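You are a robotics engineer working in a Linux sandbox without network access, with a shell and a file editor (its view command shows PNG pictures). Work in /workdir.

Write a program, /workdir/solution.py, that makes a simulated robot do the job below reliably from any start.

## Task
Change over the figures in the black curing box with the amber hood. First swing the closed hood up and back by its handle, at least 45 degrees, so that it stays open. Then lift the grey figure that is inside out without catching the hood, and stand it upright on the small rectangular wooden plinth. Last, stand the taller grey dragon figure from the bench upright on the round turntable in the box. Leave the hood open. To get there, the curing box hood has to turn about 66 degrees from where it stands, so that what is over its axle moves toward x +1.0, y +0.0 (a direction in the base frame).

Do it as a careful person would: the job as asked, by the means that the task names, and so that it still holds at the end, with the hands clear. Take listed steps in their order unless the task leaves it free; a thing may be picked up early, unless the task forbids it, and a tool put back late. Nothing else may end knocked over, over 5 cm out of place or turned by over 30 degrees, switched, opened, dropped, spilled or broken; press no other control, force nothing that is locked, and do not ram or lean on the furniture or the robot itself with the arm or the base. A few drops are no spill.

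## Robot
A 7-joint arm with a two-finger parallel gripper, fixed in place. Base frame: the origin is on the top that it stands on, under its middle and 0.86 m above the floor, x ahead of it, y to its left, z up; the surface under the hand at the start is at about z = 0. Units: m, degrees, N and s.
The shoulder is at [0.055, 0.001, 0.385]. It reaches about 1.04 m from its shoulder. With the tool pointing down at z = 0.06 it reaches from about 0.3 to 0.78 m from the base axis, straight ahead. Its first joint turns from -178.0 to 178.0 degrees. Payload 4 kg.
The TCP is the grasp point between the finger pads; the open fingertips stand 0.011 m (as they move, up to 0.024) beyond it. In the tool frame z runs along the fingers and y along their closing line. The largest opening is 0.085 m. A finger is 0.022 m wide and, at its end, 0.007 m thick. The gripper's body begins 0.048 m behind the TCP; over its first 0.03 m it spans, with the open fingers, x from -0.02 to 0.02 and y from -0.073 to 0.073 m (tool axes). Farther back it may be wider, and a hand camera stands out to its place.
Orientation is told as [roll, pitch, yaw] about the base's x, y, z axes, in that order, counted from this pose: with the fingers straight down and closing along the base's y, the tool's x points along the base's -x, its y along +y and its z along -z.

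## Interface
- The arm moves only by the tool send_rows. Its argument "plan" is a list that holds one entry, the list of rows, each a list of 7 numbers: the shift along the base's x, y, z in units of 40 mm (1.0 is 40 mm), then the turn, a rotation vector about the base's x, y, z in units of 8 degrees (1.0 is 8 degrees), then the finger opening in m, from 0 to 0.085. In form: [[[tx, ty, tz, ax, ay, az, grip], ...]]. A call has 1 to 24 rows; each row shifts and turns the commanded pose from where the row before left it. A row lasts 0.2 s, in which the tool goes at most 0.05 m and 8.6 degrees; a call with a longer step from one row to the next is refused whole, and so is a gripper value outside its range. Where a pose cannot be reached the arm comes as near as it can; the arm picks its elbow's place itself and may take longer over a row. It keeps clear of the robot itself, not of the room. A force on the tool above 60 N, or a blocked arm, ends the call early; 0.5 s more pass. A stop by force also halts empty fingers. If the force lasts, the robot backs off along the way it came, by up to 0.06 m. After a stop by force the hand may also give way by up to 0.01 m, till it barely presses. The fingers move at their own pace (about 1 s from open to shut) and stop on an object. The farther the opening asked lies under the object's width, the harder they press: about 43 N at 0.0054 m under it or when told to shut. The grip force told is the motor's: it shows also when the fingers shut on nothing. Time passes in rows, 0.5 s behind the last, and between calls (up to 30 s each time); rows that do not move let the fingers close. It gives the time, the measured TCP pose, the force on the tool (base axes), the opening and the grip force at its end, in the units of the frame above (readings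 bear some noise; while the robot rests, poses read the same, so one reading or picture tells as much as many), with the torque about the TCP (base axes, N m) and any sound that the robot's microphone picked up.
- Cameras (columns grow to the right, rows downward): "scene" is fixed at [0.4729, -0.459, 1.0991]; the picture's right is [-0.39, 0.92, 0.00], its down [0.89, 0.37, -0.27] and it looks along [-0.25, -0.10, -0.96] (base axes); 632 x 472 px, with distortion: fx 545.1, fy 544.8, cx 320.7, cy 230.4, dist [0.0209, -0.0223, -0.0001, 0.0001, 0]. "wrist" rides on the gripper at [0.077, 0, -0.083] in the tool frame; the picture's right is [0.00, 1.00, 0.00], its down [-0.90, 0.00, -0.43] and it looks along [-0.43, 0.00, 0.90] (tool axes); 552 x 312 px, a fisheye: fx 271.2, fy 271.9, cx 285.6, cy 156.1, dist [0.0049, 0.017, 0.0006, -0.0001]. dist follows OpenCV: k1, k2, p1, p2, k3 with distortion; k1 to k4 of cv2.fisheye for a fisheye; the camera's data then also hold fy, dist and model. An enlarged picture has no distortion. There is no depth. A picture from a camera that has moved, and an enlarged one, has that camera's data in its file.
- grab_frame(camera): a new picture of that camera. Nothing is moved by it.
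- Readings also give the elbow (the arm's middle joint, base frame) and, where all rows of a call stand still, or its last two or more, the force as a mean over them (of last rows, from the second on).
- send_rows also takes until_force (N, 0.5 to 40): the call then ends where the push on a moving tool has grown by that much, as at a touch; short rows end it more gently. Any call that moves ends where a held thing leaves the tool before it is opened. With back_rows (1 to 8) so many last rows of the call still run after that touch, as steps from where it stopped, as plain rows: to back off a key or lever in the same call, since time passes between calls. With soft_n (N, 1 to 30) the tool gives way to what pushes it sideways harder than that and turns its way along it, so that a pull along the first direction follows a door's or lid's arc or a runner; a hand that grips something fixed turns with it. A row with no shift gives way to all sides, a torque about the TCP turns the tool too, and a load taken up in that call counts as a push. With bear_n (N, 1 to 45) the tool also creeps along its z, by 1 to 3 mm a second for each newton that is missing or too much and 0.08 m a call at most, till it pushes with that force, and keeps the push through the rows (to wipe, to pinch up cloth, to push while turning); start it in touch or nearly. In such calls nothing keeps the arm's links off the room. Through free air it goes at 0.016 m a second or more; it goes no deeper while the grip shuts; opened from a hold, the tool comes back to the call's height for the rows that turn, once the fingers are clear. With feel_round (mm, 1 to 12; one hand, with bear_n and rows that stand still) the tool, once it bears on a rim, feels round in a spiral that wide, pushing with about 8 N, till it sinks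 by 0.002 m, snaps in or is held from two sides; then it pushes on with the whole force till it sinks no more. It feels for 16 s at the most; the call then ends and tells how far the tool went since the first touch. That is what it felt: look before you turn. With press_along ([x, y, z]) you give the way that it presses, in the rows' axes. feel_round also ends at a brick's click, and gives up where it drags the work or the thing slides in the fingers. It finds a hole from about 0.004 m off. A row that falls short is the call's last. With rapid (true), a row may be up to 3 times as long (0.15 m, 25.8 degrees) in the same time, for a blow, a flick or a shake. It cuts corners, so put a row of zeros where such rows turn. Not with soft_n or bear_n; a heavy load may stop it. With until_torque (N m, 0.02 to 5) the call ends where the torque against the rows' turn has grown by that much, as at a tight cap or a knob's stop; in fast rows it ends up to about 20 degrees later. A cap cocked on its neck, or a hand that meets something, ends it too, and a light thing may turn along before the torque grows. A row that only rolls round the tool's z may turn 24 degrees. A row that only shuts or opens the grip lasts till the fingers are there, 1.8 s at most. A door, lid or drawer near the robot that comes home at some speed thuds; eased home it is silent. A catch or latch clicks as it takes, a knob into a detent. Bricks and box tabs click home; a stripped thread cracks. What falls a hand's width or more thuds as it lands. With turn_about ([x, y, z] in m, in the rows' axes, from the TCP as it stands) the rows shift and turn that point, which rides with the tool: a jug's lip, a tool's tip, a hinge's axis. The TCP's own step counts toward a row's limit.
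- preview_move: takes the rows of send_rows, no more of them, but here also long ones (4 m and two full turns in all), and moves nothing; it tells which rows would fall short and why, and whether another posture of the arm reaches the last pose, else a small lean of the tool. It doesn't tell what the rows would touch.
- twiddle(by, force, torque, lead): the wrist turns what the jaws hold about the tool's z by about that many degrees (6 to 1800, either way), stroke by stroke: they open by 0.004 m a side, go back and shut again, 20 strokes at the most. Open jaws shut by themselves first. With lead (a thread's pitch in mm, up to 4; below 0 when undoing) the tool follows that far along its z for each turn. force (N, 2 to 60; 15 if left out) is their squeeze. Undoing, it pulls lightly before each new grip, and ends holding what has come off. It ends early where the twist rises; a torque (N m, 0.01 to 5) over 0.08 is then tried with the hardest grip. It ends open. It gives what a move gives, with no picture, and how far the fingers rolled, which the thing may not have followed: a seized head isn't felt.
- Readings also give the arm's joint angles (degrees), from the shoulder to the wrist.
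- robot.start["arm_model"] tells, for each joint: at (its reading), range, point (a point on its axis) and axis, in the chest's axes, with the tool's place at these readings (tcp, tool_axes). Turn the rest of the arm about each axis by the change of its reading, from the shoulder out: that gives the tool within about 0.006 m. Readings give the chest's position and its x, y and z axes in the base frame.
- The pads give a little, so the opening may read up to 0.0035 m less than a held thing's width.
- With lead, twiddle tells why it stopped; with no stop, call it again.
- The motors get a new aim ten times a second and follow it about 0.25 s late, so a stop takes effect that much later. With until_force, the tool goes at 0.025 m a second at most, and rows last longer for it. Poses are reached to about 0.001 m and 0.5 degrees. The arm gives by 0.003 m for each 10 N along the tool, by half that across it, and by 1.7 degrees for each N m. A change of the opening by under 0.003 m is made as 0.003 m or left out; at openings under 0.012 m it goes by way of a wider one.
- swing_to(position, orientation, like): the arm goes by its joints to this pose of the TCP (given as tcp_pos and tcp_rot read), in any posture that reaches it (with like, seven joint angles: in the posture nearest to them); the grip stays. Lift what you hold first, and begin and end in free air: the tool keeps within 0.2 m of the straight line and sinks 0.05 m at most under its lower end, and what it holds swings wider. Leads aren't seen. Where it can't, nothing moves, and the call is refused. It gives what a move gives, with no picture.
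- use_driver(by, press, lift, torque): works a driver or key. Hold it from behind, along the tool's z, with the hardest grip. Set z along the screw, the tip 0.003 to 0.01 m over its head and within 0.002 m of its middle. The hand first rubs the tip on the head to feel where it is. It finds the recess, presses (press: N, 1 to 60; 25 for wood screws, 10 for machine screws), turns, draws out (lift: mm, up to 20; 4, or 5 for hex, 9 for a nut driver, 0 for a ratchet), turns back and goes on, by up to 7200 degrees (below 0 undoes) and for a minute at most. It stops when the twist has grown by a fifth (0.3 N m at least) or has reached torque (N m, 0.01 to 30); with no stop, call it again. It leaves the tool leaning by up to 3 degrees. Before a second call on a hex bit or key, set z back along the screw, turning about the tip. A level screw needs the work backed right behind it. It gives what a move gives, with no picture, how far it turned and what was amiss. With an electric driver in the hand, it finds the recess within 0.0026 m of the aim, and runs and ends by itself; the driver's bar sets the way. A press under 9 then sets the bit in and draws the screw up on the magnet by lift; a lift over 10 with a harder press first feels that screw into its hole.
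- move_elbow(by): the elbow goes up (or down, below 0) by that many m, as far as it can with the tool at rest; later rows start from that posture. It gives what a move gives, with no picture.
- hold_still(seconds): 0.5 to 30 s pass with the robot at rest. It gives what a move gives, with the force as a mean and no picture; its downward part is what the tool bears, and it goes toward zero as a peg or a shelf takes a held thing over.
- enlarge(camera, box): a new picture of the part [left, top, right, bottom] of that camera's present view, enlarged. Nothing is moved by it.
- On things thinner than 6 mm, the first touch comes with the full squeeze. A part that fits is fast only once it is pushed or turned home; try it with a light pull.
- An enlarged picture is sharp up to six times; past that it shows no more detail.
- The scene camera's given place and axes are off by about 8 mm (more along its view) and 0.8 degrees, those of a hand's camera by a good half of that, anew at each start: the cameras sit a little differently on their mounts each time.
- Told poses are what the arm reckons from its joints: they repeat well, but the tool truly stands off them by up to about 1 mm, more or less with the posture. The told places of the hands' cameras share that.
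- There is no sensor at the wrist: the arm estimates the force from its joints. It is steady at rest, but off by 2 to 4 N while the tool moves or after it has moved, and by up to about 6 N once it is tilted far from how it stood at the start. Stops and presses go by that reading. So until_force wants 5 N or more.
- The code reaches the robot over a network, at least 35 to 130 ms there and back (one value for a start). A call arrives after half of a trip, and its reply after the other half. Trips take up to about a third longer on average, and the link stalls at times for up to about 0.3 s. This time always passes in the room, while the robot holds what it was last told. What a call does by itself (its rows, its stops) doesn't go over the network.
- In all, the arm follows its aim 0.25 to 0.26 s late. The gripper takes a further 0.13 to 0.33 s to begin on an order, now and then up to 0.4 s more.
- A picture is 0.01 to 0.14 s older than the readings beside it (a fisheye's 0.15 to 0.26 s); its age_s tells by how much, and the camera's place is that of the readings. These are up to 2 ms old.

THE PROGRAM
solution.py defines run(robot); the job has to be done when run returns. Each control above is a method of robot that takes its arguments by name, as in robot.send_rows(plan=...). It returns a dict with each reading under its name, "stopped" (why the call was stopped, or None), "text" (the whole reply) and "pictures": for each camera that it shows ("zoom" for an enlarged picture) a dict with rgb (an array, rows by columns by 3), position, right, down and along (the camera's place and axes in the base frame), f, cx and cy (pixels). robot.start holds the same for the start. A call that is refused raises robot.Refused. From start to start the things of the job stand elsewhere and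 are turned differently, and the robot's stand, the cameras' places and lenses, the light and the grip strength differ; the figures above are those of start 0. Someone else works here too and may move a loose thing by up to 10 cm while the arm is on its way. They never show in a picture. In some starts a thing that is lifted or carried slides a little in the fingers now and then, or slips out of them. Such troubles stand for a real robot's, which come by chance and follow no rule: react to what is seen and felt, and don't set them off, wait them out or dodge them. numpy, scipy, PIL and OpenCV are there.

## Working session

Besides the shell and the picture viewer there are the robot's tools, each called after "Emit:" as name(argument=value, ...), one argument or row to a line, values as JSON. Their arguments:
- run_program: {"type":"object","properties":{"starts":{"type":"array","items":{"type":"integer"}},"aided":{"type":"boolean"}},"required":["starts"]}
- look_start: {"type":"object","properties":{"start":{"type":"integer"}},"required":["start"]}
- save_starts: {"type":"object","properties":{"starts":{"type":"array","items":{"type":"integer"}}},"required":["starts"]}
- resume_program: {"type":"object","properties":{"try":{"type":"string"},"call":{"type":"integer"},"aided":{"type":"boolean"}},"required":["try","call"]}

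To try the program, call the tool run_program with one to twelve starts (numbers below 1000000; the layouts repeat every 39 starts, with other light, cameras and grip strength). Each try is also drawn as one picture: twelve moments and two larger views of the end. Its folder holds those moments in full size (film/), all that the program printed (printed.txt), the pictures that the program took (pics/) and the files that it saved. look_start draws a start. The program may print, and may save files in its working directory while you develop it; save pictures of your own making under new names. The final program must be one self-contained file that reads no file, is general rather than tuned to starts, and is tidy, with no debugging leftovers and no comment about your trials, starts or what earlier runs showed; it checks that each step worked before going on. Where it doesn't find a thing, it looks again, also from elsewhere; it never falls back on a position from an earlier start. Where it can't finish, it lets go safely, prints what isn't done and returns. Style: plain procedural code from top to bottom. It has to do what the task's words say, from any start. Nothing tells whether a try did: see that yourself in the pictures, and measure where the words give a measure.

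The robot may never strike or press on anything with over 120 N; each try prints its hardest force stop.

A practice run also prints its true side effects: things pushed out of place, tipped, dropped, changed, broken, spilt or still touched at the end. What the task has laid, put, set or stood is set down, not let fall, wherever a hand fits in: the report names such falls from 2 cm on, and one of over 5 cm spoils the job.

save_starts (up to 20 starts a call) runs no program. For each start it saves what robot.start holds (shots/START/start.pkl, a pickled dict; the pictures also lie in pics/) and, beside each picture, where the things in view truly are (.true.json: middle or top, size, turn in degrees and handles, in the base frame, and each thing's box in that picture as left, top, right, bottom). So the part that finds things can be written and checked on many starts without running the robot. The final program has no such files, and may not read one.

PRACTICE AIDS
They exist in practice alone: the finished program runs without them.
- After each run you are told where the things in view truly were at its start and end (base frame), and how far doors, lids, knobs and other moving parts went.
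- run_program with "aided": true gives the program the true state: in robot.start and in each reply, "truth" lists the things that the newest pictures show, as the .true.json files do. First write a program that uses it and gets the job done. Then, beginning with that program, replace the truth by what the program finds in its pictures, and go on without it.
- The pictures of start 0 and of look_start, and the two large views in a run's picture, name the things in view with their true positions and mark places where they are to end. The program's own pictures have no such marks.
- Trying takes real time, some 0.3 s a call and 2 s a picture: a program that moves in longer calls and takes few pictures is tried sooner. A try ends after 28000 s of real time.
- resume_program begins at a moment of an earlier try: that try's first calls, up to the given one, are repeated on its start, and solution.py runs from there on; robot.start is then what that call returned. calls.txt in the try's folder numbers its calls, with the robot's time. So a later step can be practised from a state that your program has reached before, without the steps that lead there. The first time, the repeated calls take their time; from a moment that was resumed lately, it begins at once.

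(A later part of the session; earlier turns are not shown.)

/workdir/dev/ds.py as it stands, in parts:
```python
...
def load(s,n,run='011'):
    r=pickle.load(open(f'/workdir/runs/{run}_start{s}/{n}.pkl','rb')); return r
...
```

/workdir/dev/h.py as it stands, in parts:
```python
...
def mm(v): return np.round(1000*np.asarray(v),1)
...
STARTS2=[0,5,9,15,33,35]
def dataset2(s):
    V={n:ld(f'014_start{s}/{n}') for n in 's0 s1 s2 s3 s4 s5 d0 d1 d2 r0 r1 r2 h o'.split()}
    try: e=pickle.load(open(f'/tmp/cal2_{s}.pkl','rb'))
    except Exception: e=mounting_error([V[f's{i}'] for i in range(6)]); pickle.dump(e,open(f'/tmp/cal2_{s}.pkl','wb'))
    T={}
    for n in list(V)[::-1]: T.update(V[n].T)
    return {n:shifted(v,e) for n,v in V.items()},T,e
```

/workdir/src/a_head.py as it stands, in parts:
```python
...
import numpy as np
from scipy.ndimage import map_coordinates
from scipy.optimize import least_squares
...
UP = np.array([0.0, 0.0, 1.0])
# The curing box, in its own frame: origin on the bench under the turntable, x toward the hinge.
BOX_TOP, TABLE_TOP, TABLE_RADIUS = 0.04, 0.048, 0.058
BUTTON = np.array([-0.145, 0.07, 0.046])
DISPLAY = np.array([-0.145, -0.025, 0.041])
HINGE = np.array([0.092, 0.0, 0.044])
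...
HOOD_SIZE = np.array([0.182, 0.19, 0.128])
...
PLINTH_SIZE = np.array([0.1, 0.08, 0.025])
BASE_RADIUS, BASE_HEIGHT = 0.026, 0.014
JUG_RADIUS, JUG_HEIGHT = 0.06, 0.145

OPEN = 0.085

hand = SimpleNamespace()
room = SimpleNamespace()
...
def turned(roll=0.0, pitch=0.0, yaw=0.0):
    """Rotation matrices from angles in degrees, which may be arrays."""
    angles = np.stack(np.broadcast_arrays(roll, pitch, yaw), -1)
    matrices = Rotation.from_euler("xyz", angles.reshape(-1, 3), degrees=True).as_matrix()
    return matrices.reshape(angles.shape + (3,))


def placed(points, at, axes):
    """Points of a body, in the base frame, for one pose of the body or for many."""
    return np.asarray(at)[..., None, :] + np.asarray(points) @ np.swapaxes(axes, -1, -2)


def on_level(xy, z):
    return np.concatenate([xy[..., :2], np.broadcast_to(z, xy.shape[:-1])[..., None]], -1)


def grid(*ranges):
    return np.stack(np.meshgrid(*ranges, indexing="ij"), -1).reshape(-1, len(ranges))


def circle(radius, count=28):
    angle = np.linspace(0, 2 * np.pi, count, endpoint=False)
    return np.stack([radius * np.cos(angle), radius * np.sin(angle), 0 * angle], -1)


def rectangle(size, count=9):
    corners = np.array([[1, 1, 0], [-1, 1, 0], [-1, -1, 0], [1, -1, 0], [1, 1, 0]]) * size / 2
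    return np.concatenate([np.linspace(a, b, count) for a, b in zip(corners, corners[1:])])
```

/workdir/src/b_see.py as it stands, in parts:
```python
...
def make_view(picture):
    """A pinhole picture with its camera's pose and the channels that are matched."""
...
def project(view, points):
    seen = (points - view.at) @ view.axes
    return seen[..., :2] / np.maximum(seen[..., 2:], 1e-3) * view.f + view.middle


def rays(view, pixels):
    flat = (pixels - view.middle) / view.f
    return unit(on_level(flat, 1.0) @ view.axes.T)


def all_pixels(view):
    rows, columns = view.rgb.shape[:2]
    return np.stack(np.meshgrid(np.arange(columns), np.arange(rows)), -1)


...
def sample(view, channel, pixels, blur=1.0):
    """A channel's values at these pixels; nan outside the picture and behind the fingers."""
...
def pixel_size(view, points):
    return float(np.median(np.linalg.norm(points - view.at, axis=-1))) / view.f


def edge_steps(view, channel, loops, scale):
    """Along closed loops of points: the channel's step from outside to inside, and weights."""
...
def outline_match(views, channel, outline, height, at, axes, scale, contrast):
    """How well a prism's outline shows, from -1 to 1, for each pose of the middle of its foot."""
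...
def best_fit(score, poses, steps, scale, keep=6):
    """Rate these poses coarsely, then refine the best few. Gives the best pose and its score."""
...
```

View /workdir/dev/v.png

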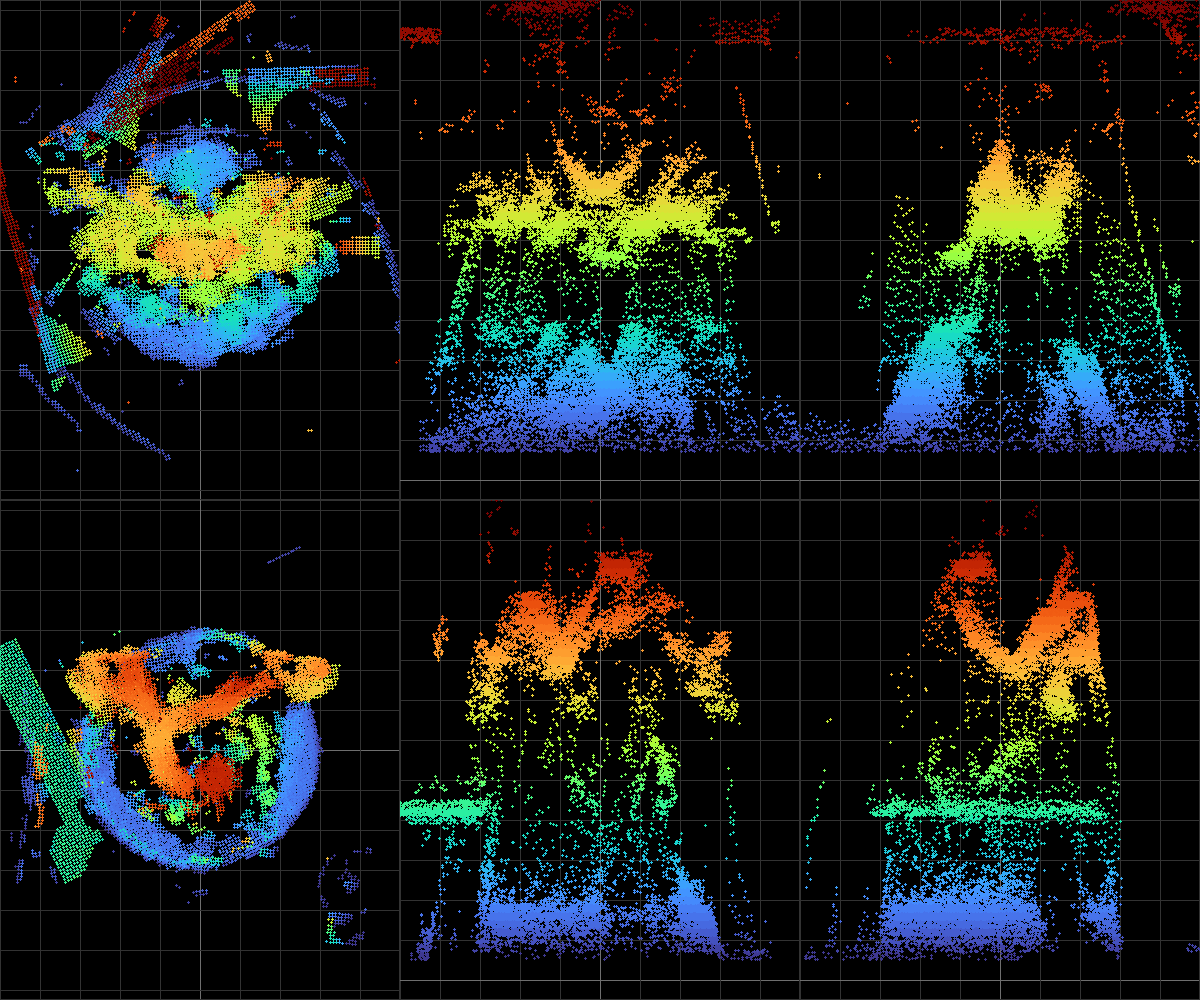

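```bash
cd /workdir
python3 - <<'E'
s=open('src/a_head.py').read()
s=s.replace("from scipy.ndimage import map_coordinates","from scipy.ndimage import distance_transform_edt, map_coordinates, maximum_filter")
s=s.replace("BOX_TOP, TABLE_TOP, TABLE_RADIUS = 0.04, 0.048, 0.058","BOX_SIZE = np.array([0.29, 0.23, 0.04])\nBOX_MIDDLE = np.array([-0.03, 0.0, 0.0])\nTABLE_RADIUS, TABLE_TOP = 0.058, 0.048")
s=s.replace("BASE_RADIUS, BASE_HEIGHT = 0.026, 0.014","BASE_RADIUS, BASE_HEIGHT = 0.0255, 0.012")
s=s.replace("OPEN = 0.085\n",'''# The figures. Their marks are prominent points, in mm from the middle of the foot.
ROBOT = dict(
    name="robot figure", height=0.08, grip_height=0.045, tilt=38, grip_turns=[(0, 0), (180, 0), (90, 1), (-90, 1)],
    marks=[(0, 0, 72), (8, 0, 78), (-8, 0, 78), (15, 0, 62), (-15, 0, 62), (25, 0, 62), (-25, 0, 62),
           (0, -10, 55), (12, 12, 66), (-12, 12, 66), (24, 16, 68), (-24, 16, 68), (0, 19, 26),
           (10, -14, 33), (-10, -14, 33), (0, -23, 13)])
DRAGON = dict(
    name="dragon", height=0.106, grip_height=0.078, tilt=32, grip_turns=[(6, 0), (156, 1), (70, 2), (-120, 2)],
    marks=[(4, -7, 102), (-4, -9, 91), (-9, -4, 83), (-10, 3, 79), (-13, 10, 84), (-16, 18, 92),
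           (-26, 20, 80), (-2, 9, 85), (7, 13, 90), (16, 17, 92), (28, 19, 80), (16, -3, 48),
           (24, 0, 12), (-24, 0, 12), (17, -17, 12), (-17, -17, 12)])

OPEN = 0.085
''')
s=s.replace('''def on_level(''','''def local(points, thing):
    return (points - thing.at) @ thing.axes


def body(at, axes):
    return SimpleNamespace(at=np.asarray(at, float), axes=axes)


def flat_body(pose):
    """A thing on the bench, from [x, y, yaw]."""
    return body(on_level(pose, 0.0), turned(yaw=pose[..., 2]))


def on_level(''')
open('src/a_head.py','w').write(s)
E
cat > src/d_find.py <<'E'

# ---------------------------------------------------------------- finding things

def around(point, reach, step):
    span = np.arange(-reach, reach + step / 2, step)
    return point[0] + span, point[1] + span


def bench_cells(step):
    """Places on the bench before the machines, in the base frame."""
    cells = grid(np.arange(-0.55, -0.11, step), np.arange(-0.36, 0.44, step), [0.0])
    return placed(cells, room.box.at, room.box.axes)


def within(points, thing, size, middle=0.0):
    return (np.abs(local(points, thing) - middle)[..., :2] < size[:2] / 2).all(-1)


def level(points):
    """The height of what a figure would stand on at these places."""
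    return np.select([np.linalg.norm((points - room.box.at)[..., :2], axis=-1) < TABLE_RADIUS,
                      within(points, room.box, BOX_SIZE, BOX_MIDDLE), within(points, room.plinth, PLINTH_SIZE)],
                     [TABLE_TOP, BOX_SIZE[2], PLINTH_SIZE[2]], 0.0)


def hood_at(box, angle):
    """The hood as a body with its origin in the middle of its open side."""
    axes = box.axes @ turned(pitch=angle)
    return body(box.at + box.axes @ HINGE - axes[..., 0] * HOOD_SIZE[0] / 2, axes)


def hood_match(views, hood, scale):
    return outline_match(views, "warm", rectangle(HOOD_SIZE), HOOD_SIZE[2], hood.at, hood.axes, scale, 0.3)


def box_match(views, poses, scale):
    """The amber hood's outline, with the purple button and the cyan display before it."""
    box = flat_body(poses)
    score = 2 * hood_match(views, hood_at(box, 0.0), scale)
    for channel, spots in (("purple", [BUTTON]), ("cyan", DISPLAY + np.outer([-1, 0, 1], [0, 0.02, 0]))):
        spots = placed(spots, box.at, box.axes)
        colour = [sample(view, channel, project(view, spots), 0.005 / pixel_size(view, spots)) for view in views]
        score += np.nan_to_num(np.tanh(np.mean(colour, -1) / 0.3)).max(0) / 2
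    return score / 3


def spot_box(view):
    """The box anywhere in one picture, roughly."""
    cyan = sample(view, "cyan", all_pixels(view), 0.008 * view.f / view.at[2])
    cyan = np.nan_to_num(cyan)
    peaks = np.argwhere((cyan == maximum_filter(cyan, 9)) & (cyan > 0.1))
    peaks = peaks[np.argsort(-cyan[tuple(peaks.T)])[:40]]
    if not len(peaks):
        return None
    toward = rays(view, peaks[:, ::-1])
    displays = view.at + toward * (DISPLAY[2] - view.at[2]) / toward[:, 2:]
    turns = grid(np.arange(-180, 180, 5.0), np.arange(-0.03, 0.031, 0.01))
    offsets = np.einsum("nij,nj->ni", turned(yaw=turns[:, 0]), DISPLAY + np.outer(turns[:, 1], [0, 1, 0]))
    poses = on_level(displays[:, None] - offsets, turns[:, 0]).reshape(-1, 3)
    pose, score = best_fit(lambda p, scale: box_match([view], p, scale), poses, [0.01, 0.01, 5], 0.008)
    return (pose, score) if score > BOX_SEEN else None


def fit_box(views, rough):
    poses = grid(*around(rough, 0.05, 0.01), rough[2] + np.arange(-8, 9, 4))
    return best_fit(lambda p, scale: box_match(views, p, scale), poses, [0.01, 0.01, 4], 0.006)


def fit_hood(views):
    angle, score = best_fit(lambda p, scale: hood_match(views, hood_at(room.box, p[:, 0]), scale),
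                            grid(np.arange(0.0, 86.0)), [2], 0.004, keep=3)
    return angle[0], score


def fit_plinth(views, places):
    def score(poses, scale):
        plinth = flat_body(poses)
        return outline_match(views, "warm", rectangle(PLINTH_SIZE, 6), PLINTH_SIZE[2],
                             plinth.at, plinth.axes, scale, 0.2)

    places = places[~within(places, room.box, BOX_SIZE + 0.06, BOX_MIDDLE)]
    poses = np.concatenate([on_level(places, yaw) for yaw in range(0, 180, 15)])
    pose, score = best_fit(score, poses, [0.012, 0.012, 15], 0.008)
    return flat_body(pose), score


def base_match(views, at, axes, scale):
    return outline_match(views, "dark", circle(BASE_RADIUS), BASE_HEIGHT, at, axes, scale, 0.6)


def fit_jug(views):
    """The clear jug shows as a faint round rim; its handle as faint lines beside that."""
    def score(places, scale):
        steps = [edge_steps(view, "dark", placed(circle(radius, 40), on_level(places, z), np.eye(3)), scale)[0]
                 for view in views for radius, z in ((JUG_RADIUS, JUG_HEIGHT), (JUG_FOOT, 0.0))]
        steps = np.concatenate(steps, -1)
        faint = np.tanh(np.abs(steps) / 0.05) * np.exp(-(steps / 0.5) ** 2)
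        return np.nansum(faint, -1) / np.maximum(np.isfinite(steps).sum(-1), 160)

    return best_fit(score, bench_cells(0.006)[:, :2], [0.006, 0.006], 0.003)


def surface_distance(views, centre, reach):
    """Stereo: gives a function that tells how far points are from the things standing round there."""
    xs, ys = around(centre, reach, 0.0008)
    ground = grid(xs, ys, [0.0]).reshape(len(xs), len(ys), 3)
    heights = np.arange(0.0, 0.17, 0.002)
    details = [np.where(view.hidden, 0, cv2.GaussianBlur(view.channels["dark"], (0, 0), 0.8)
                        - cv2.GaussianBlur(view.channels["dark"], (0, 0), 3)) for view in views]
    agreement = []
    for z in heights:
        flats = [cv2.remap(detail, project(view, ground + z * UP).astype(np.float32), None, cv2.INTER_LINEAR)
                 for view, detail in zip(views, details)]
        flats = [(flat, np.sqrt(cv2.blur(flat * flat, (5, 5)) + 0.025 ** 2)) for flat in flats]
        agreement.append(np.min([cv2.blur(a * b, (5, 5)) / (size_a * size_b)
                                 for (a, size_a), (b, size_b) in itertools.combinations(flats, 2)], 0))
    cloud = on_level(ground, heights[np.argmax(agreement, 0)])[np.max(agreement, 0) > 0.6]
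    cloud = cloud[cloud[:, 2] > level(cloud) + 0.007]
    corner = ground[0, 0]
    empty = np.ones([int(reach / 0.001) + 2] * 2 + [len(heights)], bool)
    empty[tuple(np.rint((cloud - corner) / 0.002).astype(int).T)] = False
    distance = distance_transform_edt(empty, 0.002)
    return lambda points: map_coordinates(distance, np.moveaxis((points - corner) / 0.002, -1, 0), order=1, cval=1.0)


def figure_body(poses, lying):
    """From [x, y, yaw] if it stands, and from its middle's [x, y, heading, spin] if it lies."""
    ground = on_level(poses, level(on_level(poses, 0.0)))
    if not lying:
        return body(ground, turned(yaw=poses[..., 2]))
    axes = turned(pitch=LYING_TILT, yaw=poses[..., 2]) @ turned(yaw=poses[..., 3])
    return body(ground + BASE_RADIUS * UP - 0.04 * on_level(axes[..., 2], 0.0), axes)


def fit_figure(figure, views, centre, reach):
    """The figure's pose near the centre, standing or else lying, or None."""
    distance = surface_distance(views, centre, reach + 0.04)
    marks = np.array(figure.marks) / 1000

    def shape_match(thing, scale):
        return np.exp(-(distance(placed(marks, thing.at, thing.axes)) / (scale + 0.003)) ** 2).mean(-1)

    def score(poses, scale):
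        thing = figure_body(poses, False)
        return shape_match(thing, scale) + base_match(views, thing.at, thing.axes, scale)

    places = grid(*around(centre, reach, 0.005))
    poses = np.concatenate([on_level(places, yaw) for yaw in range(0, 360, 15)])
    poses = poses[np.argsort(-shape_match(figure_body(poses, False), 0.004))[:2000]]
    pose, rating = best_fit(score, poses, [0.005, 0.005, 15], 0.004)
    thing = figure_body(pose[None], False)
    return pose, rating, shape_match(thing, 0.0012)[0]

E
cat >> src/a_head.py <<'E'
BOX_SEEN=0.0
JUG_FOOT=0.05
LYING_TILT=96
E
cd dev; cat > t10.py <<'E'
from h import *
import json
bad=0;qs=[]
for s in range(40):
    st=pickle.load(open(f'/workdir/shots/{s}/start.pkl','rb')); p=dict(st['pictures']['scene'])
    K=np.array([[p['f'],0,p['cx']],[0,p['fy'],p['cy']],[0,0,1]]); K2=K.copy(); K2[1,1]=p['f']; p['rgb']=cv2.undistort(p['rgb'],K,np.array(p['dist']),None,K2)
    T={t['name']:t for f in glob.glob(f'/workdir/shots/{s}/pics/*.true.json') for t in (lambda j: j if isinstance(j,list) else j['things'])(json.load(open(f)))}
    r=spot_box(make_view(p)); y0=T['curing box hood']['pivot'][1]
    print(s,mm(r[0][:2]-[0.465,y0]).round(),r[0][2].round(),r[1].round(2),end=' | ')
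print()
for s in STARTS2:
    V,T,e=dataset2(s); S=[V[f's{i}'] for i in range(6)]; y0=T['curing box hood']['pivot'][1]
    p,q=fit_box(S,np.array([0.48,y0+0.01,2])); room.box=flat_body(p); o=f"{s:2} box {mm(p[:2]-[0.465,y0])} {p[2]:.1f} {q:.2f}"
    a,q=fit_hood([V['o']]); o+=f" hood {a-V['o'].T['curing box hood']['now']:.1f} {q:.2f}"; a,q=fit_hood([V['s5']]); o+=f" {a:.1f} {q:.2f}"
    room.plinth,q=fit_plinth(S[:4],bench_cells(0.012)); o+=f" pl {mm(room.plinth.at-T['statue plinth']['centre'])[:2]} {q:.2f}"
    p,q=fit_jug(S[:5]); o+=f" jug {mm(p-[0.145,y0+0.31])} {q:.2f}"
    for n,name,F in(('r','raw robot casting',ROBOT),('d','raw dragon casting',DRAGON)):
        t=time.time(); vs=[V[f'{n}{k}'] for k in range(3)]; c=np.array(T[name]['centre']); p,q,q1=fit_figure(SimpleNamespace(**F),vs,c+[0.01,0.02,0],0.08)
        other=fit_figure(SimpleNamespace(**(ROBOT if n=='d' else DRAGON)),vs,c,0.08)
        o+=f"\n      {n} {mm(p[:2]-c[:2])} {(p[2]-T[name]['yaw']+180)%360-180:.0f} {q:.2f} shape {q1:.2f} other {other[1]:.2f} {other[2]:.2f} {(time.time()-t)/2:.1f}s"
    print(o)
E
python3 t10.py
```

```text
0 [16. -0.] -1.0 0.84 | 1 [14. -4.] -1.0 0.91 | 2 [ 8. -9.] 1.0 0.93 | 3 [ 7. -4.] -0.0 0.94 | 4 [0. 3.] 0.0 0.95 | 5 [  4. -18.] 0.0 0.88 | 6 [-7. 18.] -0.0 0.95 | 7 [-14.  -5.] 0.0 0.92 | 8 [-22.  -6.] 0.0 0.88 | 9 [-10. -19.] 0.0 0.84 | 10 [-7. -4.] -0.0 0.95 | 11 [7. 5.] -1.0 0.93 | 12 [-8.  2.] 1.0 0.94 | 13 [-4. -1.] -1.0 0.96 | 14 [  8. -19.] -0.0 0.93 | 15 [-16.  -3.] -0.0 0.9 | 16 [-0. -8.] -1.0 0.92 | 17 [-2. 16.] 1.0 0.92 | 18 [-0.  7.] 0.0 0.87 | 19 [15.  9.] -0.0 0.87 | 20 [23. -5.] 0.0 0.95 | 21 [11.  6.] 0.0 0.91 | 22 [-3.  6.] 1.0 0.92 | 23 [-2.  3.] -0.0 0.93 | 24 [27.  2.] 0.0 0.91 | 25 [-15.  -5.] 0.0 0.92 | 26 [  2. -16.] -1.0 0.87 | 27 [-0. -3.] 1.0 0.89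 | 28 [12. -9.] -1.0 0.94 | 29 [18.  2.] -1.0 0.87 | 30 [ 4. -3.] 0.0 0.87 | 31 [  6. -18.] 1.0 0.9 | 32 [-4. 11.] 1.0 0.94 | 33 [ -0. -15.] 0.0 0.87 | 34 [-9. -2.] 1.0 0.94 | 35 [ -1. -11.] 0.0 0.96 | 36 [ -8. -18.] -0.0 0.85 | 37 [-10.  -6.] -0.0 0.89 | 38 [-22. -10.] -2.0 0.64 | 39 [11.  4.] -1.0 0.93 | 
 0 box [0.2 0. ] 0.2 0.91 hood 0.2 0.67 -0.1 0.89 pl [1.9 1.3] 0.79 jug [ 0.6 15.3] 0.79
      r [0.5 0. ] -2 1.00 shape 0.72 other 0.51 0.22 1.0s
      d [0.3 0.9] 3 1.66 shape 0.91 other 1.03 0.27 1.0s
 5 box [-1.2  1. ] -0.0 0.91 hood -0.6 0.60 0.5 0.88 pl [-0.6  0. ] 0.80 jug [-1.  14.9] 0.78
      r [-2.7  2.4] 6 0.96 shape 0.77 other 0.45 0.26 0.9s
      d [-1.1  1.7] 0 1.33 shape 0.72 other 0.88 0.27 1.0s
 9 box [2.7 0. ] 0.2 0.94 hood 1.2 0.57 0.2 0.89 pl [2.1 0.6] 0.68 jug [ 1.1 15.3] 0.78
      r [1.3 0.8] -2 1.16 shape 0.76 other 0.65 0.25 1.1s
      d [1.7 0.5] 3 1.41 shape 0.75 other 0.97 0.32 1.0s
15 box [-1.   0.5] -0.3 0.91 hood 1.3 0.65 0.1 0.88 pl [-1.1  1.2] 0.84 jug [-1.4 14.9] 0.78
      r [-2.  0.] 4 1.17 shape 0.83 other 0.59 0.23 1.0s
      d [-1.5  0.8] 2 1.48 shape 0.77 other 0.94 0.23 1.1s
33 box [-0.  0.] -0.1 0.94 hood 1.2 0.64 0.2 0.91 pl [ 0.3 -0.5] 0.86 jug [ 0.6 15.3] 0.76
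      r [-1.5  0.5] -10 0.99 shape 0.70 other 0.48 0.19 1.0s
      d [-0.4  0. ] 2 1.52 shape 0.89 other 0.99 0.36 1.0s
35 box [-0.3  0. ] 0.1 0.92 hood 2.2 0.62 0.0 0.93 pl [-0.1  0.7] 0.87 jug [-1.1 14.8] 0.79
      r [-1.1 -0.1] -1 1.16 shape 0.75 other 0.63 0.21 1.0s
      d [-0.2  1. ] 3 1.53 shape 0.84 other 1.01 0.31 1.0s
```

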